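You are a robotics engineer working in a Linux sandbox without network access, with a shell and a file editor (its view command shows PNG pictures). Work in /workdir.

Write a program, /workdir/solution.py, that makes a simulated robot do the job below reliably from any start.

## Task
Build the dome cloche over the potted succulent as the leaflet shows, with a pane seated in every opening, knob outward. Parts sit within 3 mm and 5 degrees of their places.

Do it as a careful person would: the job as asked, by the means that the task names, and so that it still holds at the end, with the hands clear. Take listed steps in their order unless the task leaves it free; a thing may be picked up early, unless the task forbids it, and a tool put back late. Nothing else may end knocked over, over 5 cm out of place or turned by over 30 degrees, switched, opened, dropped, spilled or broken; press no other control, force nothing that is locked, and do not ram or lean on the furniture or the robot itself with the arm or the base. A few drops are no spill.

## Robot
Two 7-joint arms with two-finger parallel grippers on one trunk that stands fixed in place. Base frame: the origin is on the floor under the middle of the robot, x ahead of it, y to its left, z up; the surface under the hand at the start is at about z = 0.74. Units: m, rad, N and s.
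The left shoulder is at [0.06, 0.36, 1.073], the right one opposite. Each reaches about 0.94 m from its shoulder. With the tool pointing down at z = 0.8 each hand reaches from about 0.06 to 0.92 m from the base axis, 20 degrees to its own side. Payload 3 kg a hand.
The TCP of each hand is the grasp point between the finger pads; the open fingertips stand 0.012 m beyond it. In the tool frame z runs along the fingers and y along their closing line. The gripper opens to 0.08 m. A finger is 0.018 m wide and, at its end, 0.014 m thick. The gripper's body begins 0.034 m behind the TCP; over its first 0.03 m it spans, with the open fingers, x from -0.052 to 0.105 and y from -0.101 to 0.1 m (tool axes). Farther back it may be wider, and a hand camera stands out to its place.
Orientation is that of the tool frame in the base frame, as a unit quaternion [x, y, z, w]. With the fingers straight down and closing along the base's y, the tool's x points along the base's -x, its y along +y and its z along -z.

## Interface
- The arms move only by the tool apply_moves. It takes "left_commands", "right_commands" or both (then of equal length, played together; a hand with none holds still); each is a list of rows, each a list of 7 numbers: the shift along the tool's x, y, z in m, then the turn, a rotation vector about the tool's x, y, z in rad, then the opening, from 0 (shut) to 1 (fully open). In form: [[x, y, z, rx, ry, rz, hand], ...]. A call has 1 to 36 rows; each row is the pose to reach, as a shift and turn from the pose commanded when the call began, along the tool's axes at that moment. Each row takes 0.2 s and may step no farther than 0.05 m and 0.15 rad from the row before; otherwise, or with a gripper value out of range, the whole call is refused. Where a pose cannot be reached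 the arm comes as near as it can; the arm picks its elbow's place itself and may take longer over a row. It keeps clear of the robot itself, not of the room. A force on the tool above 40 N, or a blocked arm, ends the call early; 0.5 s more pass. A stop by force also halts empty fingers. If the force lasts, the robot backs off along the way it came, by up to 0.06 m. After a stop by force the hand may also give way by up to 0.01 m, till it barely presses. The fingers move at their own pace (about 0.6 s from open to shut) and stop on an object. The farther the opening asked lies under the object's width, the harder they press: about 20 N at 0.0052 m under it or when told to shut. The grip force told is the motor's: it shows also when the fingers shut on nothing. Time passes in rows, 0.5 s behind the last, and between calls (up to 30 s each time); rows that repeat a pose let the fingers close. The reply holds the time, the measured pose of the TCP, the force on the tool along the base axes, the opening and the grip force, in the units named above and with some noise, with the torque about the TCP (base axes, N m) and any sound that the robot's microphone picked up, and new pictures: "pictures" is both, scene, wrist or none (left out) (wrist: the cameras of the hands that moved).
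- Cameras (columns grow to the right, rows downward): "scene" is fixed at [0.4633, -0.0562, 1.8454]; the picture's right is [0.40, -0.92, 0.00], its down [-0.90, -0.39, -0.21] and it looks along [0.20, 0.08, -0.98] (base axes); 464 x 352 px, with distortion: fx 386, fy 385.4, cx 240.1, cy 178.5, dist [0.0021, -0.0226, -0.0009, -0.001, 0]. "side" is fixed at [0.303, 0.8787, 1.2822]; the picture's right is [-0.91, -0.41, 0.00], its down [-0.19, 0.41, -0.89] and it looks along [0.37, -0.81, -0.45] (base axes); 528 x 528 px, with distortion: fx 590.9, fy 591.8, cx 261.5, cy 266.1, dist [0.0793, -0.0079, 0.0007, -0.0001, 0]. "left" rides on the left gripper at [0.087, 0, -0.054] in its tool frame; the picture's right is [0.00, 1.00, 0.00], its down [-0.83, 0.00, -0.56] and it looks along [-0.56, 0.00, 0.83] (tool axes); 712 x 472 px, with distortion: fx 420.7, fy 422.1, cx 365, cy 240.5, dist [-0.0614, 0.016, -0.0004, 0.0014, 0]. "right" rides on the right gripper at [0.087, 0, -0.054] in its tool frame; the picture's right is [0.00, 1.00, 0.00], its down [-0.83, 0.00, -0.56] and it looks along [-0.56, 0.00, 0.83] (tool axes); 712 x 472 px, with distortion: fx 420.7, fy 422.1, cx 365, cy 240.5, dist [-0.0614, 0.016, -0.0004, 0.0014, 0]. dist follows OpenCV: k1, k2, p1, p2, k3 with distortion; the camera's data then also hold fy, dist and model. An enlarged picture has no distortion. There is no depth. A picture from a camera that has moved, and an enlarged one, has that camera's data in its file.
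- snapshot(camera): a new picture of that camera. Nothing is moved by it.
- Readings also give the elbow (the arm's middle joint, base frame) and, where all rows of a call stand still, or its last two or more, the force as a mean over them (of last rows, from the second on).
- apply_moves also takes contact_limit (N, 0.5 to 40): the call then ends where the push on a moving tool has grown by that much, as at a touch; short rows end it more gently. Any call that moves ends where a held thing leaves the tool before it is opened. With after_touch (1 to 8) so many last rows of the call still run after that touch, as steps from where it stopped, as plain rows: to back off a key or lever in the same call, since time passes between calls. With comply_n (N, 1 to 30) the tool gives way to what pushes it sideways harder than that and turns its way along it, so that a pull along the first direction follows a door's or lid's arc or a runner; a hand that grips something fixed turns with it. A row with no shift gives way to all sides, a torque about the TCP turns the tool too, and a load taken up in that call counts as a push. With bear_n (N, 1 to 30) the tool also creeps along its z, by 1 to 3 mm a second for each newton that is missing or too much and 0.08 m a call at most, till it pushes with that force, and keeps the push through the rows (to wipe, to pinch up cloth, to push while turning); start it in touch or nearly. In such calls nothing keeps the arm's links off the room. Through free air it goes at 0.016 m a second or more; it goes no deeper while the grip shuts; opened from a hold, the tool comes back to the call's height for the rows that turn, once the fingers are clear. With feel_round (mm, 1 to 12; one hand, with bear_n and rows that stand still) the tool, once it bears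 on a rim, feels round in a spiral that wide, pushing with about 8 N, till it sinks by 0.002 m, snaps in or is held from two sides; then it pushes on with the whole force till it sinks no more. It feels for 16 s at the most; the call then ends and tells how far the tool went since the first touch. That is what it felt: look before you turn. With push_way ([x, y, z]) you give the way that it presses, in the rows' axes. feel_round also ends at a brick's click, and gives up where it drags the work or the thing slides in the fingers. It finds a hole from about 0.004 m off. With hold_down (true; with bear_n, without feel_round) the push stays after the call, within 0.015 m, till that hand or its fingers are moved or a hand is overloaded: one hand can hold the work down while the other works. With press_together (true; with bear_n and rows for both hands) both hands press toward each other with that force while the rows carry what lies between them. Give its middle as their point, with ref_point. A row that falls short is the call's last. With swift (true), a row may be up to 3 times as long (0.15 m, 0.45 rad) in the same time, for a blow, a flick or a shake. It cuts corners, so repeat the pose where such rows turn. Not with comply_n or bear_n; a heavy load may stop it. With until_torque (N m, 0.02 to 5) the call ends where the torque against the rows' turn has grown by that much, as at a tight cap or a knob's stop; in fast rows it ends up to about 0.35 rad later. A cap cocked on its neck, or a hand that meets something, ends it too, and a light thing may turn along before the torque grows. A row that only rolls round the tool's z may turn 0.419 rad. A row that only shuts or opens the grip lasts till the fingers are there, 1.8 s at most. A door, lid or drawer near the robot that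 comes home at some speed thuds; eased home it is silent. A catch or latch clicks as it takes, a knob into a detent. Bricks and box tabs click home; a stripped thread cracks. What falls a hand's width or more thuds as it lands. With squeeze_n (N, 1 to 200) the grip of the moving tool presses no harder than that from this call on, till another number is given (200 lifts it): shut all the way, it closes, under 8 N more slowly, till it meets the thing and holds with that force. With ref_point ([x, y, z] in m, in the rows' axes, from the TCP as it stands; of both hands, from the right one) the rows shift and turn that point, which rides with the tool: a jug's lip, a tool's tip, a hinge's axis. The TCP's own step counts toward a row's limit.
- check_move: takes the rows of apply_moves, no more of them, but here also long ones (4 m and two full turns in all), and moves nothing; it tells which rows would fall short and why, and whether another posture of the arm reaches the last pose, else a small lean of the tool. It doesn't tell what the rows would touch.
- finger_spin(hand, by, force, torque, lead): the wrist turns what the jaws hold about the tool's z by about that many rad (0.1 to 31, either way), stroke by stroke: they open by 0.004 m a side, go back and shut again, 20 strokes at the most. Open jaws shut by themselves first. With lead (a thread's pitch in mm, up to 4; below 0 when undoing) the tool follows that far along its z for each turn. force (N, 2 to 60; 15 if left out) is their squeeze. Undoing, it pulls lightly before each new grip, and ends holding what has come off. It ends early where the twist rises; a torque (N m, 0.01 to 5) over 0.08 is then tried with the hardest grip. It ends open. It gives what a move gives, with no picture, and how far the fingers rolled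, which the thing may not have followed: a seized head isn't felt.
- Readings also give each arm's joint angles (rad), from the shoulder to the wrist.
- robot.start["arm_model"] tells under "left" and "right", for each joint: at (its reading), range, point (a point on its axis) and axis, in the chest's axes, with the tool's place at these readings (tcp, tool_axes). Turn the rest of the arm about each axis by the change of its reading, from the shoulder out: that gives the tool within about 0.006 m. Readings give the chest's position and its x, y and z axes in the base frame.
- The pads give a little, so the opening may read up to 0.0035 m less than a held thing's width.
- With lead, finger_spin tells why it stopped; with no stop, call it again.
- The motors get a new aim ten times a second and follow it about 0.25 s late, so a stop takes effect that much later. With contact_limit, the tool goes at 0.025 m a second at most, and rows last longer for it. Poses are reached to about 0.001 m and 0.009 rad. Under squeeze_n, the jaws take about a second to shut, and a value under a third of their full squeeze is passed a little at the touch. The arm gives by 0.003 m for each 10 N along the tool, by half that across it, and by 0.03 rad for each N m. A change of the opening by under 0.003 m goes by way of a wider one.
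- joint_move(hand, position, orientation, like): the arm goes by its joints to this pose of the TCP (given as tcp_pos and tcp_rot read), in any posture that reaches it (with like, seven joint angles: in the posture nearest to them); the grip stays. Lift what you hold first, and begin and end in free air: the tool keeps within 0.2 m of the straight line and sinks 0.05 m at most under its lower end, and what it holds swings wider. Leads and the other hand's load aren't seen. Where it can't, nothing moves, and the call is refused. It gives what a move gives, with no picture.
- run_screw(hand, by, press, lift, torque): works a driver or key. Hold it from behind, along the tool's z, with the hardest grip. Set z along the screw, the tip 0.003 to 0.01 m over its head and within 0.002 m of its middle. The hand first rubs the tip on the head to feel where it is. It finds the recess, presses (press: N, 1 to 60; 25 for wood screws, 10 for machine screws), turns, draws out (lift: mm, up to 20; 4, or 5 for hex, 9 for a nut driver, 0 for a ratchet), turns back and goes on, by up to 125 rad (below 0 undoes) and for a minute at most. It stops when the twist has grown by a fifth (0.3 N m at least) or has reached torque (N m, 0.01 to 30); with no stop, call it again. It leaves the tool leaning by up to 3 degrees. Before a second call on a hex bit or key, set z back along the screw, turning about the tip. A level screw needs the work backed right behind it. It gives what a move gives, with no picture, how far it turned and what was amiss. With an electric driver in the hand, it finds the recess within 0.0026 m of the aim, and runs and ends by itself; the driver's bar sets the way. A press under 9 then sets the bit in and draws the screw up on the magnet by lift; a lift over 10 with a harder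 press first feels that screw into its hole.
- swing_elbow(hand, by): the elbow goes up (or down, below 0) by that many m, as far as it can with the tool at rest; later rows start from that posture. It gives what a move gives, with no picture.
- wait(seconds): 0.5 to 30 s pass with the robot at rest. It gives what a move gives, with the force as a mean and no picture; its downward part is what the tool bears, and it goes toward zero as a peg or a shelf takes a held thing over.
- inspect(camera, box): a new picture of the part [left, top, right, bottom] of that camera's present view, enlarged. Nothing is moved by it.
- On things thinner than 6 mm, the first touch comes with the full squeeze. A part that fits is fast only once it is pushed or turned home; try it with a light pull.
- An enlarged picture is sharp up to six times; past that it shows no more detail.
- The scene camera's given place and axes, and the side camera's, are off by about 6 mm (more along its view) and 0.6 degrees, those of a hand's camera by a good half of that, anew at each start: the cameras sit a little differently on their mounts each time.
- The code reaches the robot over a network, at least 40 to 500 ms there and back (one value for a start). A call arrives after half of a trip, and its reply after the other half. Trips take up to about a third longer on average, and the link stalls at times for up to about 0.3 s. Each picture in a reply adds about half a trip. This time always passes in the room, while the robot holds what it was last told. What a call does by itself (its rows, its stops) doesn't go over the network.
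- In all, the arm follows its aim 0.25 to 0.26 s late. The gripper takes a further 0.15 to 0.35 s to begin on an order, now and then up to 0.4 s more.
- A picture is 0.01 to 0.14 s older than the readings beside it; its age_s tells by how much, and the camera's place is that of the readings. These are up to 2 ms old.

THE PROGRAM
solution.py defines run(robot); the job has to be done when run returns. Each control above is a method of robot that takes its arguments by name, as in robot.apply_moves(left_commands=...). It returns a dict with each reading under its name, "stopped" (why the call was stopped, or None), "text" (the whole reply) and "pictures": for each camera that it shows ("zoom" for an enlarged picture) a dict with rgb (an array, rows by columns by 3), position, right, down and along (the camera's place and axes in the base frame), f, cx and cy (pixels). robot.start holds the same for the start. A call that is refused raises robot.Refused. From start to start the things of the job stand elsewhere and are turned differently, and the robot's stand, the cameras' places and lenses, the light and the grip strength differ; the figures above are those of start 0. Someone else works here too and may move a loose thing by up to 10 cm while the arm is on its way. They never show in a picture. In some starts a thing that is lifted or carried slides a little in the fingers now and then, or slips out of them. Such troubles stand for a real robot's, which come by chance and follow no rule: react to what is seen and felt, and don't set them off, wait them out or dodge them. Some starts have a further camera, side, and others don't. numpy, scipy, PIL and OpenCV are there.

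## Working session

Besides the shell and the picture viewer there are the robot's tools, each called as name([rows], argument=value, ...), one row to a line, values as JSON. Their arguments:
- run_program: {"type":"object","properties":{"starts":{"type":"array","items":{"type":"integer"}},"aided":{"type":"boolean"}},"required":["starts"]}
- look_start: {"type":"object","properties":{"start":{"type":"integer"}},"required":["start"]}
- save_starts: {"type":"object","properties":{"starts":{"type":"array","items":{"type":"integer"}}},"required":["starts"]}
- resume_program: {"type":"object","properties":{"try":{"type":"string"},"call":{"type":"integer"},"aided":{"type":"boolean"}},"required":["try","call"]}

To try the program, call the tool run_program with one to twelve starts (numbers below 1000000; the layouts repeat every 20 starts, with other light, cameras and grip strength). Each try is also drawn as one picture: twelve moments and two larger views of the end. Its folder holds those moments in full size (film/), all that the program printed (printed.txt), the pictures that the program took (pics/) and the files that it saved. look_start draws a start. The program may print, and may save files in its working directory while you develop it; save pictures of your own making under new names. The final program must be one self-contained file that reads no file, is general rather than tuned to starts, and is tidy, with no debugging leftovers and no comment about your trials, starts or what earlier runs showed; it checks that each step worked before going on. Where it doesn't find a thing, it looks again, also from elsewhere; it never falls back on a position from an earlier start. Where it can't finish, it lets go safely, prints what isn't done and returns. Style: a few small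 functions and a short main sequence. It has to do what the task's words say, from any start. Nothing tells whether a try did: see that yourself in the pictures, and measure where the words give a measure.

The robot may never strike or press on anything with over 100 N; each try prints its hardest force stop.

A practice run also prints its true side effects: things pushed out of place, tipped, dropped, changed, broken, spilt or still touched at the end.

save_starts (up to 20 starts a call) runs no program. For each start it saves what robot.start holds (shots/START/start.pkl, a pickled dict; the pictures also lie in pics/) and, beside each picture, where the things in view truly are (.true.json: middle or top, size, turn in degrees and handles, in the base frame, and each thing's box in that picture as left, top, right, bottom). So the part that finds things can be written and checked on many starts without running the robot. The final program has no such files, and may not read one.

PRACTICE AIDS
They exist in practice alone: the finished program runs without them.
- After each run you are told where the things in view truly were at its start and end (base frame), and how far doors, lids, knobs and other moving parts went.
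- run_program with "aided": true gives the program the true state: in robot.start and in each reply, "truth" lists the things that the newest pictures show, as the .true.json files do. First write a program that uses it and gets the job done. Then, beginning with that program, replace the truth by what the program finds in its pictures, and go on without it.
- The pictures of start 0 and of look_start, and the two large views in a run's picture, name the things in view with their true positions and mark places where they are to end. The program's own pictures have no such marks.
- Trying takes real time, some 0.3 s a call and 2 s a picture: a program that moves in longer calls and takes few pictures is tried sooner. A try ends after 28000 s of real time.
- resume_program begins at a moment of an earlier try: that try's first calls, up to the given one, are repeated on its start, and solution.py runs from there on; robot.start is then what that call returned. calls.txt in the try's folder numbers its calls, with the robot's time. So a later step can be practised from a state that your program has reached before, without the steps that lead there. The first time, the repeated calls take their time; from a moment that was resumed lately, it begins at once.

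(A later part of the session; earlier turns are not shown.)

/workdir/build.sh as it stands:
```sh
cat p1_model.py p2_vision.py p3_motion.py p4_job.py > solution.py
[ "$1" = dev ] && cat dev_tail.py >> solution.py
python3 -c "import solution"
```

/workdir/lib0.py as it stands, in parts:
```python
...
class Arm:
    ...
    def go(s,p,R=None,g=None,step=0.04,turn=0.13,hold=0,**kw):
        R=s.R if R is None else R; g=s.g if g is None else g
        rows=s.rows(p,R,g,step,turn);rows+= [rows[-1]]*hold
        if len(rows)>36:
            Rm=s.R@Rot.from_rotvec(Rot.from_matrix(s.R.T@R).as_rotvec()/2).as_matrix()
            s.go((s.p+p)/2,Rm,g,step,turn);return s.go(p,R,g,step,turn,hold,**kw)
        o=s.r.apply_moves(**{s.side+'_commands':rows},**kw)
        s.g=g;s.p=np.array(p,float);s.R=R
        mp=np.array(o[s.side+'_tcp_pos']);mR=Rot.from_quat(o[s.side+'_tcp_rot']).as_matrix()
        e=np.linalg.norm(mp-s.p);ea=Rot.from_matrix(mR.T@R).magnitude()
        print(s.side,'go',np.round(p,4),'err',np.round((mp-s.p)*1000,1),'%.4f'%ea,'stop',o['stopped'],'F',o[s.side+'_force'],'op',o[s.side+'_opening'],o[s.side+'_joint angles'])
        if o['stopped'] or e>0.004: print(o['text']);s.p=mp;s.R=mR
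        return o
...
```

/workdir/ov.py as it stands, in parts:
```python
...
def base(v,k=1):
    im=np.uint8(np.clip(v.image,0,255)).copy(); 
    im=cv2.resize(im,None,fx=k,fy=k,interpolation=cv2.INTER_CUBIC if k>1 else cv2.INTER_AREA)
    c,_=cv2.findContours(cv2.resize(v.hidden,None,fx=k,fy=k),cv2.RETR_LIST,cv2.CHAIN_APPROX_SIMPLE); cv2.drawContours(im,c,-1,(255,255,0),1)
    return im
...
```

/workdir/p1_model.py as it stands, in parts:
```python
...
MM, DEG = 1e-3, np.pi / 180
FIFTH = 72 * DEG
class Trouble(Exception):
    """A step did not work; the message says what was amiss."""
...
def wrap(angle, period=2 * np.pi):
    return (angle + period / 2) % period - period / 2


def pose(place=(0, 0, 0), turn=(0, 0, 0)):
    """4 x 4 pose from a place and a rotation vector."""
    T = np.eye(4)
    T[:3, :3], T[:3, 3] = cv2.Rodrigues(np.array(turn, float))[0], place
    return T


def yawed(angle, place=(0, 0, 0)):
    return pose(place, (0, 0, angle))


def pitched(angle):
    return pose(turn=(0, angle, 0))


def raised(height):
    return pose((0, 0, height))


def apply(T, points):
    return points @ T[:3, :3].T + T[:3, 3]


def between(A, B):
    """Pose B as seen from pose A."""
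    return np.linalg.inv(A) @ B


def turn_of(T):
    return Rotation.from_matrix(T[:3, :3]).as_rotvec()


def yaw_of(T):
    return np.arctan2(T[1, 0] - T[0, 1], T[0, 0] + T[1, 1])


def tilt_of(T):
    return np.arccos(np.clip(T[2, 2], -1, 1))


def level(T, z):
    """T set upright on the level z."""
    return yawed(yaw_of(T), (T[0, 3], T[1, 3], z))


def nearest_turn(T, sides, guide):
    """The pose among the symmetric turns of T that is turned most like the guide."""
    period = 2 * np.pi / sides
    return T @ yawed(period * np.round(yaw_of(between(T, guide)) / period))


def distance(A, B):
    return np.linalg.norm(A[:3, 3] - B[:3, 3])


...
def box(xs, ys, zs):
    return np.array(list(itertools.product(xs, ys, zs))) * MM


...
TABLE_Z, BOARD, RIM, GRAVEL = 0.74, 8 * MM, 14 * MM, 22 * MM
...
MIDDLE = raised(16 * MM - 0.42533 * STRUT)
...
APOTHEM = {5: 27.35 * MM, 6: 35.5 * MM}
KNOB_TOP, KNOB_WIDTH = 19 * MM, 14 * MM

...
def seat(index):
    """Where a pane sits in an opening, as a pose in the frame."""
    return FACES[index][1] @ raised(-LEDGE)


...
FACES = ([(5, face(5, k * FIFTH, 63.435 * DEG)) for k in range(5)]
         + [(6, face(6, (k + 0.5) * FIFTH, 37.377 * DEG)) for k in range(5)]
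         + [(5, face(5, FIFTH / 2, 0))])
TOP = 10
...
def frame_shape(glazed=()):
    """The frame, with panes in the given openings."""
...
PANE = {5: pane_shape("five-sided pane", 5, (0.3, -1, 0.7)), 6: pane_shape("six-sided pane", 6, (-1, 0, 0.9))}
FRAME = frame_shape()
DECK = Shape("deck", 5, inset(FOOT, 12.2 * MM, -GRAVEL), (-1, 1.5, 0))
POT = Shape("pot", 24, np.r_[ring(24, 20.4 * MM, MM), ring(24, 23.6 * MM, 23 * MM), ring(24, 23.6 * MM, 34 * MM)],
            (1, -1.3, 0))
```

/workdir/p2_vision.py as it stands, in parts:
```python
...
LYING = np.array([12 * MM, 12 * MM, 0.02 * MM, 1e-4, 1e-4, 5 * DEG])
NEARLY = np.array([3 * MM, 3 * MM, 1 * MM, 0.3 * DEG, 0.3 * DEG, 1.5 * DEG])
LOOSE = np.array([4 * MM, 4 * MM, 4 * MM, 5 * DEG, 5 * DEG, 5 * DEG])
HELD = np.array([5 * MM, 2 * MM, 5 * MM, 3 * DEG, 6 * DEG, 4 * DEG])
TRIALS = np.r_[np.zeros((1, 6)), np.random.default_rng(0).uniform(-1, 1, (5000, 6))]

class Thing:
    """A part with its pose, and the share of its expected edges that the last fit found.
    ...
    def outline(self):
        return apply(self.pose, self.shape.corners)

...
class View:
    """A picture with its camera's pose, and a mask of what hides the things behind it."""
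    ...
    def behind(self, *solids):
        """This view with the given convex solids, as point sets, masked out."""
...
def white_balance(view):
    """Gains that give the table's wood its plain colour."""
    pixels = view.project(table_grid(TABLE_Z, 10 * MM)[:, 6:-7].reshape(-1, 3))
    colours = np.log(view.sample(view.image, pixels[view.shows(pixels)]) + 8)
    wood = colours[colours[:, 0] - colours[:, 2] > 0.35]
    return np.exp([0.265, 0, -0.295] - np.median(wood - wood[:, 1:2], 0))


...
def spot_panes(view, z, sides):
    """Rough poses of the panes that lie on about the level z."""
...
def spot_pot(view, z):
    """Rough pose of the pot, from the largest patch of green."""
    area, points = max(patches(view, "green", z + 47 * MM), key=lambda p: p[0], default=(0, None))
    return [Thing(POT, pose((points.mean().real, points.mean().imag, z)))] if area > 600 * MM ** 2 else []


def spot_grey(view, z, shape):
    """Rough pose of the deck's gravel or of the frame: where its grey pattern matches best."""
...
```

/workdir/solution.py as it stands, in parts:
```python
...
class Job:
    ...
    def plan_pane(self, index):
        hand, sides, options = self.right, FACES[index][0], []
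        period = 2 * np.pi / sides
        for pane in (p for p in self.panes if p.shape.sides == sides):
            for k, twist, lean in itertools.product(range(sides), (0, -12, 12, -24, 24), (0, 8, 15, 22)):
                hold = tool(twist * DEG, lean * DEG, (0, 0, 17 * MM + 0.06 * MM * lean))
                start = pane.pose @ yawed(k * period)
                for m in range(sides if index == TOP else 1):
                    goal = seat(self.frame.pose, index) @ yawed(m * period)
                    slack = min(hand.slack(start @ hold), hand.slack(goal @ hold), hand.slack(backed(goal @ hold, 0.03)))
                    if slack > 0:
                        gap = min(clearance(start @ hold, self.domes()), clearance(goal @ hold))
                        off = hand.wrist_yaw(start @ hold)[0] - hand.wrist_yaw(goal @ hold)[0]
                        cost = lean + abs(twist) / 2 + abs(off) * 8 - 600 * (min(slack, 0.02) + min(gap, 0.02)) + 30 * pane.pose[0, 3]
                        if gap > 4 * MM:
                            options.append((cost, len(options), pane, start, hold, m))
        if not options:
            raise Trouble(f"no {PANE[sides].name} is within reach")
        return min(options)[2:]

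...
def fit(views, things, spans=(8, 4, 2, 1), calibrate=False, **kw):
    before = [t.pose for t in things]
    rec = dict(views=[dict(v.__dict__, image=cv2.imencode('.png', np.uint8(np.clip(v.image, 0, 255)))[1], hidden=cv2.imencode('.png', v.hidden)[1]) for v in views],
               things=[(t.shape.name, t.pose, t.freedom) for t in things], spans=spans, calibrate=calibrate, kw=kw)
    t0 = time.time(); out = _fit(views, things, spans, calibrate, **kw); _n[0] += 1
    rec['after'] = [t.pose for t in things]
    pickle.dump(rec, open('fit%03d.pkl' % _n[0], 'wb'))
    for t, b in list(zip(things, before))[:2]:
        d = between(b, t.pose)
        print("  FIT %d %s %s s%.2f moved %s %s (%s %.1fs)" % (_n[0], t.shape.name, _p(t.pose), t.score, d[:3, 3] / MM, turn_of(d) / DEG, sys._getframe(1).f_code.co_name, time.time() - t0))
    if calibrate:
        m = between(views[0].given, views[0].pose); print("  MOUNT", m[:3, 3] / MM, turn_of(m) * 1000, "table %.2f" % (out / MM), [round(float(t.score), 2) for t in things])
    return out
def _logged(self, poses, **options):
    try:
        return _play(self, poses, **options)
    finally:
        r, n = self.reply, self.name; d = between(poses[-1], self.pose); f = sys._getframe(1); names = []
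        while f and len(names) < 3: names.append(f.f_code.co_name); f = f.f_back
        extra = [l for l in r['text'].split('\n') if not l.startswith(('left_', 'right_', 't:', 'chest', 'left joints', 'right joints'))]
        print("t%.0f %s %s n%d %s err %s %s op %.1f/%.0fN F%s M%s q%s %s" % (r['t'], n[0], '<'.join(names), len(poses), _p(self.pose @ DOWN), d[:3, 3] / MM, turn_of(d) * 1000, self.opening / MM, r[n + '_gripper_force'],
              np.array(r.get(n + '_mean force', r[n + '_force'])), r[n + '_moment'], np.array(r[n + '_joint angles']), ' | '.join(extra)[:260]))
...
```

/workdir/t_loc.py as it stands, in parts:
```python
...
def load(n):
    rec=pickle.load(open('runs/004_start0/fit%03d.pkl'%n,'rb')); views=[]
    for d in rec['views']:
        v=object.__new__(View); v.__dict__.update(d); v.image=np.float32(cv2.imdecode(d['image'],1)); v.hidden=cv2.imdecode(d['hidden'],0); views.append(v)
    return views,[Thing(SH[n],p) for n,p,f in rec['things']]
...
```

View /workdir/v/a.png

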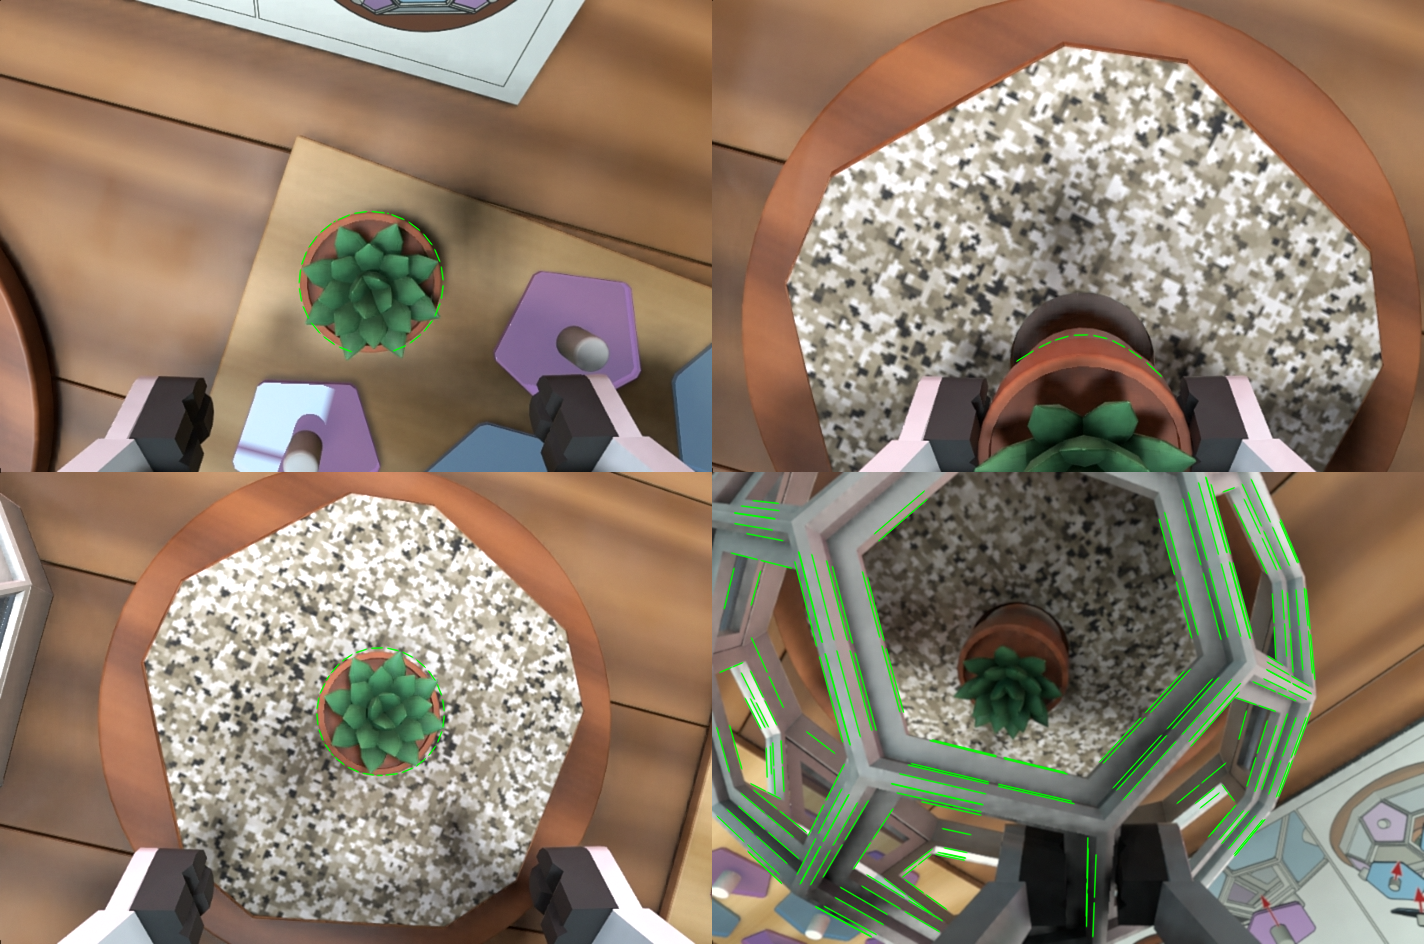

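```bash
cd /workdir && cat > p3_motion.py <<'E'
# ---------------------------------------------------------------- moving

DOWN = np.diag([-1.0, 1, -1, 1])         # fingers down, camera toward the robot
CAMERA = pose((87 * MM, 0, -54 * MM)) @ pitched(-34.2 * DEG)
WIDE = 80 * MM
BODY = np.r_[box((-33, 0, 33), range(-102, 103, 17), (-34, -60, -90)),
             box((-52,), (-30, 0, 30), (-55, -90)),
             box((70, 105), (-18, 18), (-34, -70))]


def tool(yaw, tilt=0.0, place=(0, 0, 0)):
    """A tool pose, turned by yaw and then leant so that its camera rises."""
    return yawed(yaw, place) @ pitched(tilt) @ DOWN


def backed(T, way):
    return T @ raised(-way)


def clearance(points, dome):
    """Least gap between the points and the things on the table, the leaflet and the dome, if any."""
    gaps = [points[:, 2] - TABLE_Z - BOARD - KNOB_TOP, 0.94 + 0.35 * (points[:, 2] - TABLE_Z) - points[:, 0]]
    if dome is not None:
        gaps.append(np.linalg.norm(points - (dome @ MIDDLE)[:3, 3], axis=1) - 0.122)
    return np.min(gaps)


class Hand:
    """One arm with its gripper, its camera and what it holds."""

    def __init__(self, robot, name):
        self.robot, self.name = robot, name
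        self.side = 1 if name == "left" else -1
        self.shoulder = np.add(robot.start["chest position"], robot.start["arm_model"][name]["point"][0])
        self.mount, self.gains, self.asked = np.eye(4), None, WIDE
        self.load, self.trail = None, []
        self.read(robot.start)

    def read(self, reply):
        self.reply = reply
        self.pose = pose(reply[self.name + "_tcp_pos"], Rotation.from_quat(reply[self.name + "_tcp_rot"]).as_rotvec())
        self.opening = reply[self.name + "_opening"]
        if self.load:
            self.load.pose = self.pose @ np.linalg.inv(self.load.pivot)

    def wrist_yaw(self, T):
        """The tool's yaw, unwrapped about the middle of the wrist's range, and how far it is from that."""
        x, y = T[:2, 3] - self.shoulder[:2]
        middle = np.arctan2(y, x) - self.side * 45 * DEG
        off = wrap(yaw_of(T @ DOWN) - middle)
        return middle + off, abs(off)

    def slack(self, T):
        """How far the arm is from being stretched at T; below 0 where T is out of reach."""
        to_shoulder = apply(np.linalg.inv(backed(T, 0.207)), self.shoulder)
        stretch = np.hypot(np.hypot(*to_shoulder[:2]) - 0.088, to_shoulder[2])
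        return 0.714 - stretch if self.wrist_yaw(T)[1] < 154 * DEG else -1.0

    def gap(self, T, dome):
        """The clearance of the hand's body and of its fingertips or load at T."""
        tips = box((-9, 9), (-55, 55), (12,)) * [1, (self.asked + 30 * MM) / (110 * MM), 1]
        if self.load:
            tips = apply(np.linalg.inv(self.load.pivot), self.load.shape.corners)
        return clearance(apply(T, np.r_[BODY, tips]), dome)

    def line(self, A, B, step):
        """Poses from A to B; the wrist turns the way that stays within its range."""
        start, end = self.wrist_yaw(A)[0], self.wrist_yaw(B)[0]
        lean = yawed(-start) @ A
        swing = turn_of(between(lean, yawed(-end) @ B))
        count = int(max(distance(A, B) / step, (abs(end - start) + np.linalg.norm(swing)) / 0.135)) + 1
        poses = []
        for share in np.arange(1, count + 1) / count:
            T = yawed(start + share * (end - start)) @ lean @ pose(turn=share * swing)
            T[:3, 3] = A[:3, 3] + share * (B[:3, 3] - A[:3, 3])
            poses.append(T)
        return poses

    def path(self, waypoints, step):
        return [T for A, B in zip([self.pose, *waypoints], waypoints) for T in self.line(A, B, step)]

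    def play(self, poses, **options):
        """Run the poses as rows. Being stopped is trouble, unless a touch was expected."""
        for first in range(0, len(poses), 36):
            relative = [between(self.pose, T) for T in poses[first:first + 36]]
            rows = [[*map(float, T[:3, 3]), *map(float, turn_of(T)), self.asked / WIDE] for T in relative]
            last = first + 36 >= len(poses)
            self.read(self.robot.apply_moves(**{self.name + "_commands": rows}, **(options if last else {})))
            if self.load and self.opening < 4 * MM:
                raise Trouble(f"the {self.load.shape.name} slipped out of the fingers")
            if self.reply["stopped"] and "contact_limit" not in options:
                raise Trouble(f"the {self.name} hand was stopped: {self.reply['stopped']}")
            if not self.reply["stopped"] and distance(self.pose, poses[first + len(rows) - 1]) > 7 * MM:
                raise Trouble(f"the {self.name} arm fell short")

    def move(self, *waypoints, opening=None, step=40 * MM, look=False):
        """Go through the waypoints; with look, return a view from the last."""
        self.asked = self.asked if opening is None else opening
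        self.trail += [self.pose, *waypoints[:-1]] if self.load else []
        poses = self.path(waypoints, step)
        self.play(poses + poses[-1:] * (2 if look else 1), **({"pictures": "wrist"} if look else {}))
        return self.view(self.reply) if look else None

    def travel(self, goal, dome, **options):
        """Move to the goal by the lowest way that is clear."""
        needed = min(8 * MM, self.gap(self.pose, dome), self.gap(goal, dome)) - MM
        for height in np.arange(TABLE_Z, 1.0, 20 * MM):
            ways = [raised(height - T[2, 3]) @ T for T in (self.pose, goal) if T[2, 3] < height] + [goal]
            if all(self.gap(T, dome) > needed for T in self.path(ways, 20 * MM)):
                break
        return self.move(*ways, **options)

    def settle(self, goal):
        """Move to the goal and take out the arm's small error."""
        for _ in range(3):
            self.move(goal, step=20 * MM)
            if distance(self.pose, goal) < 0.7 * MM:
                return

    def press(self, goal, force=3, **options):
        """Creep toward the goal until something pushes back with the force."""
        self.play(self.path([goal], max(1.2 * MM, distance(self.pose, goal) / 35)), contact_limit=force, **options)

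    def grip(self, thing, width):
        """Close on the thing, which should be about that wide."""
        self.asked = 0
        self.play([self.pose] * 2)
        if abs(self.opening - width) > 3 * MM:
            raise Trouble(f"the fingers missed the {thing.shape.name}")
        self.load, self.trail, thing.pivot = thing, [], between(thing.pose, self.pose)

    def release(self):
        """Open a little and draw back; return a view of what was let go."""
        if self.load:
            self.load.pivot, self.load = np.eye(4), None
        self.asked = min(self.opening + 10 * MM, WIDE)
        self.play([self.pose] * 2)
        return self.move(backed(self.pose, 20 * MM), backed(self.pose, 75 * MM), step=20 * MM, look=True)

    def holding(self, place):
        """The tool pose that has the load at the place."""
        return place @ self.load.pivot

    def fingers(self):
        """The two fingers, each as a tip and a shank."""
        gap = self.opening / 2 / MM
        parts = [box((-10, 10), (gap - 2, gap + 15), (-12, 13)),
                 np.r_[box((-11, 11), (gap, gap + 16), (-8,)), box((-12, 12), (gap + 1, gap + 28), (-40,))]]
        return [apply(self.pose, part * [1, sign, 1]) for part in parts for sign in (1, -1)]

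    def view(self, reply):
        """The view in the reply, with the fingers masked out."""
        picture = reply["pictures"][self.name]
        if self.gains is None:
            self.gains = white_balance(View(picture))
        return View(picture, self.mount, self.gains).behind(*self.fingers())

    def outlook(self, point, yaw, tilt, away):
        """The tool pose nearest to the given one in which the camera looks at the point."""
        for less in np.arange(0, 60, 5) * DEG:
            for lean in (tilt - less, tilt + less):
                T = tool(yaw, lean)
                T[:3, 3] = point - apply(T @ CAMERA, np.array([0, 0, away]))
                if self.slack(T) > 10 * MM:
                    return T
        raise Trouble(f"the {self.name} hand cannot get a view of {np.round(point, 2)}")


E
cat > p4_job.py <<'E'
# ---------------------------------------------------------------- the job

STATION = np.array([0.765, 0.125])       # where both arms work best on the deck
SERVE = 176 * DEG                        # the way an opening should face for the right hand
OUTLOOKS = {"left": [(0.75, 0.25, 0), (0.75, 0.42, -30), (0.75, 0.08, 20), (0.66, 0.25, -90)],
            "right": [(0.76, -0.17, 0), (0.7, 0.02, 60), (0.75, -0.33, -20), (0.66, 0.2, 90)]}


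class Job:
    """What is known of the parts, and the steps of the leaflet."""

    def __init__(self, robot):
        self.left, self.right = Hand(robot, "left"), Hand(robot, "right")
        self.table, self.twist = TABLE_Z, 18 * DEG
        self.deck = self.pot = self.frame = self.station = self.home = None
        self.panes, self.glazed = [], []

    # ------------------------------------------------------------ looking

    def dome(self):
        return self.frame.pose if self.frame and self.frame is not self.left.load else None

    def look(self, hand, point, yaw, tilt, away):
        return hand.travel(hand.outlook(np.array(point), yaw * DEG, tilt * DEG, away), self.dome(), look=True)

    def park(self, hand):
        yaw = 150 * DEG if hand is self.right else -45 * DEG
        hand.travel(tool(yaw, 0, (0.62, hand.side * 0.33 + 0.09, 0.95)), self.dome())

    def find(self, hand, shape, z):
        """Look over the table from one place after another until things of that shape are seen."""
        for x, y, yaw in OUTLOOKS[hand.name]:
            view = self.look(hand, (x, y, TABLE_Z), yaw, 15, 0.42)
            found = [thing for thing in spot(view, shape, z) if locate(view, thing, ROUGH, (-6, 0, 6))]
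            for thing in found:
                thing.pose = level(thing.pose, z)
            if found:
                return found
        raise Trouble(f"no {shape.name} is to be seen")

    def calibrate(self, hand, things):
        """Fit the camera's mount and the table's height to the things as seen from four sides."""
        middle = np.mean([thing.pose[:3, 3] for thing in things], 0) + [0, 0, 0.02]
        views = [self.look(hand, middle, yaw * hand.side, tilt, away)
                 for yaw, tilt, away in ((60, 0, 0.3), (0, 25, 0.2), (-80, 20, 0.35), (-170, 25, 0.18))]
        lift = fit(views, things, LYING, (12, 8, 4, 2, 1.2, 0.8), calibrate=True)
        if np.median([thing.score for thing in things]) < 0.8:
            raise Trouble("the views of the parts do not agree")
        hand.mount, self.table = between(views[0].given, views[0].pose), self.table + lift

    def survey(self):
        self.deck = self.find(self.left, DECK, self.table)[0]
        self.calibrate(self.left, [self.deck])
        self.park(self.left)
        way = STATION - self.deck.pose[:2, 3]
        self.station = STATION - way * np.clip(1 - 0.036 / np.linalg.norm(way), 0, 0.3)
        self.panes = self.find(self.right, PANE[5], self.table + BOARD) + self.find(self.right, PANE[6], self.table + BOARD)
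        self.calibrate(self.right, self.panes)

    # ------------------------------------------------------------ handling

    def pick(self, hand, thing, hold, width, freedom=LYING):
        """Look closely at the thing and grip it; hold is the tool's pose in the thing's axes."""
        view = hand.travel(backed(thing.pose @ hold, 0.075), self.dome(), opening=width + 19 * MM, look=True)
        if not locate(view, thing, freedom):
            raise Trouble(f"the {thing.shape.name} is not where it was")
        hand.move(backed(thing.pose @ hold, 0.025), thing.pose @ hold, step=20 * MM)
        hand.grip(thing, width)

    def measure(self, hand, view, base, place):
        """Find the load in the fingers and the base in the view; give the load's goal."""
        load = hand.load
        if not locate(view, load, SLID if load.shape is POT else HELD):
            raise Trouble(f"the {load.shape.name} is not seen in the fingers")
        load.pivot = between(load.pose, hand.pose)
        if load is self.frame:
            there = locate(view.behind(*apply(load.pose, load.shape.quads)), Thing(POT, self.pot.pose), ROUND)
        else:
            there = locate(view.behind(load.outline()), base, NEARLY)
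        if not there:
            raise Trouble(f"the {base.shape.name} is not where it was")
        return nearest_turn(base.pose @ place, load.shape.sides, load.pose)

    def insert(self, hand, base, place, hover, free, tolerance):
        """Ease the load into its place, a pose in the base's axes, from the height free above it."""
        goal = nearest_turn(base.pose @ place, hand.load.shape.sides, hand.load.pose)
        for _ in range(4):
            view = hand.move(hand.holding(goal @ hover), step=20 * MM, look=True)
            goal = self.measure(hand, view, base, place)
            hand.settle(hand.holding(goal @ raised(free)))
            hand.press(hand.holding(goal @ raised(-4 * MM)), pictures="wrist")
            if hand.load.shape is not POT:
                goal = self.measure(hand, hand.view(hand.reply), base, place)
            error = between(goal, hand.load.pose)
            if error[2, 3] < tolerance and tilt_of(error) < 2.5 * DEG:
                return goal
            hand.move(hand.holding(goal @ raised(free)), step=5 * MM)
        raise Trouble(f"the {hand.load.shape.name} does not go in")

    def strut_hold(self, goal, twist=0.0):
        """How to pinch a strut of the top opening so that the left hand can take the frame to the goal."""
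        hand, options = self.left, []
        for k, half in itertools.product(range(5), (-1, 1)):
            hold = FACES[TOP][1] @ yawed(k * FIFTH) @ tool(half * 90 * DEG, 0, (29.5 * MM, 0, -8 * MM))
            start, end = self.frame.pose @ hold, goal @ hold @ yawed(-twist)
            (first, strain), (last, more) = hand.wrist_yaw(start), hand.wrist_yaw(end)
            slack = min(hand.slack(start), hand.slack(end), hand.slack(backed(start, 0.075)))
            if 5 + k not in self.glazed and slack > 0 and abs(last - first) < np.pi:
                options.append((max(strain, more) - 20 * min(slack, 0.05), len(options), hold))
        if not options:
            raise Trouble("no strut of the frame is within reach")
        return min(options)[2]

    # ------------------------------------------------------------ the steps

    def place_pot(self):
        hand, place = self.right, raised(RIM)
        pot = self.find(hand, POT, self.table + BOARD)[0]
        holds = [tool(195 * DEG, lean * DEG, (0, 0, 31 * MM)) for lean in (30, 35, 40, 45)]
        ends = [pose(pot.pose[:3, 3]), pose((self.deck.pose @ place)[:3, 3])]
        holds = [hold for hold in holds if min(hand.slack(end @ hold) for end in ends) > 4 * MM]
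        if not holds:
            raise Trouble("the pot or the deck is out of reach")
        pot.pose = ends[0]
        self.pick(hand, pot, holds[0], 46 * MM, ROUND)
        hand.move(raised(0.028) @ hand.pose, step=15 * MM)
        goal = self.insert(hand, self.deck, place, pose((0, -0.055, 0.022)), 15 * MM, 4 * MM)
        pot.pose = goal
        if not locate(hand.release(), pot, ROUND) or distance(pot.pose, goal) > 3 * MM:
            raise Trouble("the pot does not stand in the hole")
        self.pot = pot
        self.park(hand)

    def place_frame(self):
        hand, place = self.left, raised(RIM)
        frame = self.frame = self.find(hand, FRAME, self.table)[0]
        goal = nearest_turn(self.deck.pose @ place, 5, frame.pose)
        self.pick(hand, frame, self.strut_hold(goal), STRUT_WIDTH)
        over = hand.holding(raised(0.07) @ goal)
        hand.move(raised(over[2, 3] - hand.pose[2, 3]) @ hand.pose, over, step=20 * MM)
        goal = self.insert(hand, self.deck, place, raised(0.035), 14 * MM, 2.5 * MM)
        if not locate(hand.release(), frame, LOOSE) or distance(frame.pose, goal) > 3 * MM or tilt_of(frame.pose) > DEG:
            raise Trouble("the frame does not sit on the deck")
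        frame.pose = level(frame.pose, self.table + RIM)
        self.home = yaw_of(frame.pose)

    def turn_deck(self, yaw):
        """Turn the deck by a strut. The strut twists in the fingers, so the hand turns that much farther."""
        hand, frame = self.left, self.frame
        goal = yawed(yaw, (*self.station, self.table + RIM))
        for _ in range(4):
            turn = wrap(yaw - yaw_of(frame.pose))
            if abs(turn) < 7 * DEG and distance(frame.pose, goal) < 11 * MM:
                return self.park(hand)
            twist = self.twist * np.clip(turn / (7 * DEG), -1, 1)
            frame.pose = level(frame.pose, goal[2, 3])
            self.pick(hand, frame, self.strut_hold(goal, twist), STRUT_WIDTH)
            start, turn = frame.pose, wrap(yaw - yaw_of(frame.pose))
            arc = [pose(share * (goal - start)[:3, 3]) @ start @ yawed(share * turn)
                   for share in np.linspace(0, 1, int(abs(turn) / 0.08) + 4)]
            hand.move(*[hand.holding(T) @ yawed(-twist) for T in arc])
            view, frame.pose = hand.release(), goal
            if not locate(view, frame, LYING, range(-24, 25, 6)):
                raise Trouble("the frame is not where it was turned to")
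            if abs(turn) > 20 * DEG:
                self.twist += np.sign(turn) * wrap(yaw - yaw_of(frame.pose))
        raise Trouble("the deck does not turn as it should")

    def choose_pane(self, index):
        """The pane, turned to suit, and the hold on its knob with which the right hand gets it into the opening."""
        hand, sides, options = self.right, FACES[index][0], []
        period = 2 * np.pi / sides
        for twist, lean, m in itertools.product((0, -12, 12, -24, 24), (0, 8, 15, 22), range(5 if index == TOP else 1)):
            hold = tool(twist * DEG, lean * DEG, (0, 0, (17 + 0.06 * lean) * MM))
            end = self.frame.pose @ seat(index) @ yawed(m * period) @ hold
            for pane, k in itertools.product([p for p in self.panes if p.shape.sides == sides], range(sides)):
                start = pane.pose @ yawed(k * period) @ hold
                slack = min(hand.slack(start), hand.slack(end), hand.slack(raised(0.04) @ end))
                gap = min(clearance(apply(start, BODY), self.dome()), clearance(apply(end, BODY), None)) if slack > 0 else 0
                if gap > 4 * MM:
                    swing = abs(hand.wrist_yaw(start)[0] - hand.wrist_yaw(end)[0])
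                    cost = lean + abs(twist) / 2 + 8 * swing + 30 * start[0, 3] - 600 * (min(slack, 0.02) + min(gap, 0.02))
                    options.append((cost, len(options), pane, k * period, hold, m * period))
        if not options:
            raise Trouble(f"no {PANE[sides].name} is within reach")
        _, _, pane, turn, hold, spin = min(options)
        pane.pose = pane.pose @ yawed(turn)
        return pane, hold, seat(index) @ yawed(spin)

    def glaze(self, index, yaw):
        hand, frame, sides = self.right, self.frame, FACES[index][0]
        if index != TOP:
            self.turn_deck(yaw)
        if not any(pane.shape.sides == sides for pane in self.panes):
            self.panes += self.find(hand, PANE[sides], self.table + BOARD)
        pane, hold, place = self.choose_pane(index)
        self.panes.remove(pane)
        self.pick(hand, pane, hold, KNOB_WIDTH)
        beside = level(frame.pose @ place, pane.pose[2, 3] + 0.027)
        beside[:2, 3] = frame.pose[:2, 3] + (-0.13, -0.2)
        hand.move(raised(0.027) @ hand.pose, step=15 * MM)
        hand.travel(hand.holding(beside), self.dome(), step=30 * MM)
        hand.travel(hand.holding(frame.pose @ place @ raised(0.04)), self.dome(), step=30 * MM)
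        goal = self.insert(hand, frame, place, raised(0.025), 9 * MM, 1.2 * MM)
        if not locate(hand.release(), pane, LOOSE) or distance(pane.pose, goal) > 2.5 * MM \
                or tilt_of(between(goal, pane.pose)) > 4 * DEG:
            raise Trouble(f"the {pane.shape.name} is not seated")
        self.glazed.append(index)
        frame.shape = frame_shape(self.glazed)
        self.park(hand)

    def openings(self):
        """The openings in the leaflet's order, each with the frame's yaw that serves it to the right hand.
        The deck goes round for the lower ring and back for the upper, to end about as it was found."""
        first = int(np.round((SERVE - self.home) / FIFTH))
        last = int(np.round((SERVE - self.home) / FIFTH - 0.5))
        lower = [(k % 5, SERVE - k * FIFTH) for k in range(first, first - 5, -1)]
        upper = [(5 + k % 5, SERVE - (k + 0.5) * FIFTH) for k in range(last - 4, last + 1)]
        upper[-1] = upper[-1][0], upper[-1][1] + np.clip(wrap(self.home - upper[-1][1]), -22 * DEG, 22 * DEG)
        return lower + upper + [(TOP, upper[-1][1])]


def run(robot):
    job = Job(robot)
    job.survey()
    job.place_pot()
    job.place_frame()
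    for index, yaw in job.openings():
        job.glaze(index, yaw)
E
python3 - <<'E'
s=open('/workdir/p2_vision.py').read()
s=s.replace('''NEARLY = np''','''ROUGH = LYING + [0, 0, 3 * MM, 0, 0, 0]
ROUND = LYING * [1, 1, 1, 1, 1, 1e-3]
NEARLY = np''')
s=s.replace('''TRIALS = np''','''SLID = HELD * [1, 1, 0.2, 1e-3, 1e-3, 1e-3]
TRIALS = np''')
s=s.rstrip()+'''


def spot(view, shape, z):
    """Rough poses of the things of that shape that stand on about the level z."""
    if shape is POT:
        return spot_pot(view, z)
    return spot_grey(view, z, shape) if shape in (DECK, FRAME) else spot_panes(view, z, shape.sides)


'''
open('/workdir/p2_vision.py','w').write(s)
s=open('/workdir/p1_model.py').read()
s=s.replace("KNOB_TOP, KNOB_WIDTH = 19 * MM, 14 * MM","KNOB_TOP, KNOB_WIDTH, STRUT_WIDTH = 19 * MM, 13.3 * MM, 11.8 * MM")
open('/workdir/p1_model.py','w').write(s)
E
cat > dev_tail.py <<'E'


# ======== development logging
import pickle, time, sys, traceback
np.set_printoptions(precision=1, suppress=True, linewidth=200)
_fit, _locate, _play, _run, _n, _read = fit, locate, Hand.play, run, [0], Hand.read
_truth = [None]
def _p(T): return "%s y%.1f t%.1f" % (T[:3, 3] / MM, yaw_of(T) / DEG, tilt_of(T) / DEG)
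def _who(k=2, n=3):
    f, names = sys._getframe(k), []
    while f and len(names) < n:
        if not f.f_code.co_name.startswith(('<', '_')): names.append(f.f_code.co_name)
        f = f.f_back
    return '<'.join(names)
def _rec(views, things, **kw):
    return dict(views=[dict(v.__dict__, image=cv2.imencode('.jpg', np.uint8(np.clip(v.image, 0, 255)), [1, 97])[1], hidden=cv2.imencode('.png', v.hidden)[1]) for v in views],
                things=[(t.shape.name, t.pose, t.pivot, list(_job[0].glazed) if _job else []) for t in things], truth=_truth[0], **kw)
def _save(rec, things):
    _n[0] += 1; rec['after'] = [t.pose for t in things]; rec['score'] = [t.score for t in things]; pickle.dump(rec, open('fit%03d.pkl' % _n[0], 'wb'))
def fit(views, things, freedom, spans, calibrate=False):
    if not calibrate: return _fit(views, things, freedom, spans)
    rec = _rec(views, things); out = _fit(views, things, freedom, spans, True); _save(rec, things)
    m = between(views[0].given, views[0].pose); print("  MOUNT", _n[0], m[:3, 3] / MM, turn_of(m) * 1000, "table %.2f" % (out / MM), [round(float(t.score), 2) for t in things])
    return out
def locate(view, thing, freedom=LYING, turns=(0,)):
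    b = thing.pose; rec = _rec([view], [thing], freedom=freedom, turns=list(turns), who=_who()); ok = _locate(view, thing, freedom, turns); _save(rec, [thing])
    d = between(b @ thing.pivot, thing.pose @ thing.pivot)
    print("  LOC %d %s %s s%.2f %s moved %s %s (%s)" % (_n[0], thing.shape.name[:4], 'ok' if ok else 'NO', thing.score, _p(thing.pose), d[:3, 3] / MM, turn_of(d) / DEG, _who(2, 2)))
    return ok
def _logged_read(self, reply):
    _truth[0] = reply.get('truth') or _truth[0]
    _read(self, reply)
Hand.read = _logged_read
def _logged(self, poses, **options):
    try:
        return _play(self, poses, **options)
    finally:
        r, n = self.reply, self.name; d = between(poses[-1], self.pose)
        extra = [l for l in r['text'].split('\n') if l and not l.startswith(('left_', 'right_', 't:', 'chest', 'left joints', 'right joints'))]
        print("t%.0f %s %s n%d %s e%s op%.1f/%.0f F%s M%.2f q%s %s" % (r['t'], n[0], _who(), len(poses), _p(self.pose @ DOWN), d[:3, 3] / MM, self.opening / MM, r[n + '_gripper_force'],
              np.array(r[n + '_force']), np.linalg.norm(r[n + '_moment']), np.array(r[n + '_joint angles']), ' | '.join(extra).replace('the force on the tool changed by as much as was asked', 'TOUCH').split('; the commanded')[0][:300]))
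Hand.play = _logged
_job, _init, _measure = [], Job.__init__, Job.measure
def _logged_init(self, robot): _job[:] = [self]; _init(self, robot)
Job.__init__ = _logged_init
def _logged_measure(self, hand, *a, **k):
    goal = _measure(self, hand, *a, **k); e = between(goal, hand.load.pose); print("  ERR", e[:3, 3] / MM, turn_of(e) / DEG); return goal
Job.measure = _logged_measure
def run(robot):
    try: _run(robot)
    except Exception: traceback.print_exc(file=sys.stdout)
    print("END")
E
sh build.sh dev && echo ok
```

```text
ok
```

run_program(starts=[0], aided=true)

```text
start 0: the program ran to its end; ended at 104 s after 33 calls; force stops 0; side effects: cloche frame is still touched; picture: runs/005_start0/film.png
truly, at the start (base frame, m): cloche deck middle [0.763, 0.124, 0.751], turned -101.0 degrees; dome frame middle [0.74, 0.389, 0.792], turned -91.0 degrees; potted succulent middle [0.886, -0.114, 0.776], turned 85.0 degrees; five-sided pane middle [0.721, -0.192, 0.757], turned 85.0 degrees; six-sided pane middle [0.65, -0.094, 0.757], turned 122.0 degrees; six-sided pane middle [0.635, -0.272, 0.757], turned 109.0 degrees; six-sided pane middle [0.8, -0.196, 0.757], turned 118.0 degrees; six-sided pane middle [0.871, -0.292, 0.757], turned 115.0 degrees; six-sided pane middle [0.714, -0.278, 0.757], turned 122.0 degrees; five-sided pane middle [0.642, -0.186, 0.757], turned 79.0 degrees; five-sided pane middle [0.729, -0.104, 0.757], turned 88.0 degrees; five-sided pane middle [0.807, -0.11, 0.757], turned 85.0 degrees; five-sided pane middle [0.793, -0.288, 0.757], turned 92.0 degrees; five-sided pane middle [0.878, -0.206, 0.757], turned 79.0 degrees; dome pane board middle [0.761, -0.193, 0.744], turned -95.0 degrees; cloche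 leaflet middle [1.064, 0.054, 0.873], turned -91.0 degrees
truly, at the end (base frame, m): cloche deck middle [0.763, 0.124, 0.751], turned -101.0 degrees; dome frame middle [0.765, 0.126, 0.841], turned -101.0 degrees; potted succulent middle [0.763, 0.124, 0.782], turned 99.0 degrees; five-sided pane middle [0.721, -0.192, 0.757], turned 85.0 degrees; six-sided pane middle [0.65, -0.094, 0.757], turned 122.0 degrees; six-sided pane middle [0.635, -0.272, 0.757], turned 109.0 degrees; six-sided pane middle [0.8, -0.196, 0.757], turned 118.0 degrees; six-sided pane middle [0.871, -0.292, 0.757], turned 115.0 degrees; six-sided pane middle [0.714, -0.278, 0.757], turned 122.0 degrees; five-sided pane middle [0.642, -0.186, 0.757], turned 79.0 degrees; five-sided pane middle [0.729, -0.104, 0.757], turned 88.0 degrees; five-sided pane middle [0.807, -0.11, 0.757], turned 85.0 degrees; five-sided pane middle [0.793, -0.288, 0.757], turned 92.0 degrees; five-sided pane middle [0.878, -0.206, 0.757], turned 79.0 degrees; dome pane board middle [0.761, -0.193, 0.744], turned -95.0 degrees; cloche leaflet middle [1.064, 0.054, 0.873], turned -91.0 degrees
ot n7 [728.3 108.3 852.3] y-157.8 t30.4 e[-0.1 -0.2  0.1] op55.7/0 F[-0.7  0.1 -0.1] M0.02 q[ 0.3  1.   0.4  1.3 -0.9  0.5 -2.3] 
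  LOC 21 pot ok s0.96 [763.3 124.1 755.2] y7.2 t0.5 moved [ 0.1  0.5 -0. ] [ 0. -0.  0.] (place_pot<run)
t86 r move<travel<park n12 [ 619.8 -240.   950.3] y150.0 t0.2 e[-0.2  0.1 -0.3] op55.7/0 F[-0.4  0.3 -0.1] M0.01 q[-0.3  0.3  0.6  2.1 -0.2  0.8 -2.3] 
t89 l move<travel<look n10 [ 682.5  249.8 1062.3] y-0.2 t15.2 e[-0.5 -0.2 -0.5] op80.0/0 F[-0.3 -0.6 -0.2] M0.07 q[ 0.   0.4  0.2  1.4 -0.   1.5  0.2] 
  LOC 22 fram ok s0.59 [739.5 385.8 738.5] y17.7 t0.0 moved [ 5.2 -1.9 -3.6] [ 0.   0.  -0.3] (find<place_frame)
t93 l move<travel<pick n9 [756.3 410.6 911.9] y-36.0 t0.3 e[1.2 0.5 0.7] op31.3/0 F[0.1 0.2 0.3] M0.02 q[-0.2  0.6  0.2  1.6 -0.1  0.9 -0.6] 
  LOC 23 fram ok s0.51 [740.8 387.7 742.1] y18.9 t0.0 moved [ 1.9  1.5 -0. ] [ 0.  -0.   1.2] (pick<place_frame)
t96 l move<pick<place_frame n6 [758.3 411.1 837.4] y-35.2 t0.4 e[-0.9 -0.3  0.2] op31.3/0 F[-0.3  0.   0.2] M0.04 q[-0.2  0.8  0.1  1.6 -0.1  0.8 -0.6] 
t97 l grip<pick<place_frame n2 [758.3 411.1 837.4] y-35.3 t0.4 e[-0. -0.  0.] op12.0/20 F[ 0.4 -0.5  0.2] M0.07 q[-0.2  0.8  0.1  1.6 -0.1  0.8 -0.6] 
t102 l move<place_frame<run n20 [784.5 142.4 921.3] y-47.2 t0.5 e[ 0.3 -0.1 -0.6] op12.0/20 F[-0.2  0.7 -1. ] M0.09 q[ 0.1  0.8  0.2  1.2 -0.2  1.1 -0.4] 
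t104 l move<insert<place_frame n4 [785.  142.2 887.3] y-46.7 t0.9 e[-0.1  0.3 -1.6] op12.0/20 F[-0.1  0.7 -0.6] M0.04 q[ 0.1  0.9  0.2  1.2 -0.2  1.1 -0.4] 
  LOC 24 fram ok s0.82 [764.8 122.6 788.7] y7.5 t0.5 moved [-1.9  0.6  3.2] [ 0.3  0.2 -0. ] (measure<insert)
  LOC 25 pot NO s0.37 [763.3 124.1 755.2] y7.2 t0.5 moved [0. 0. 0.] [-0.  0. -0.] (measure<insert)
Traceback (most recent call last):
  File "solution.py", line 919, in run
    try: _run(robot)
         ~~~~^^^^^^^
  File "solution.py", line 867, in run
    job.place_frame()
    ~~~~~~~~~~~~~~~^^
  File "solution.py", line 781, in place_frame
    goal = self.insert(hand, self.deck, place, raised(0.035), 14 * MM, 2.5 * MM)
  File "solution.py", line 729, in insert
    goal = self.measure(hand, view, base, place)
  File "solution.py", line 916, in _logged_measure
    goal = _measure(self, hand, *a, **k); e = between(goal, hand.load.pose); print("  ERR", e[:3, 3] / MM, turn_of(e) / DEG); return goal
  File "solution.py", line 721, in measure
    raise Trouble(f"the {base.shape.name} is not where it was")
<run_path>.Trouble: the deck is not where it was
END
```

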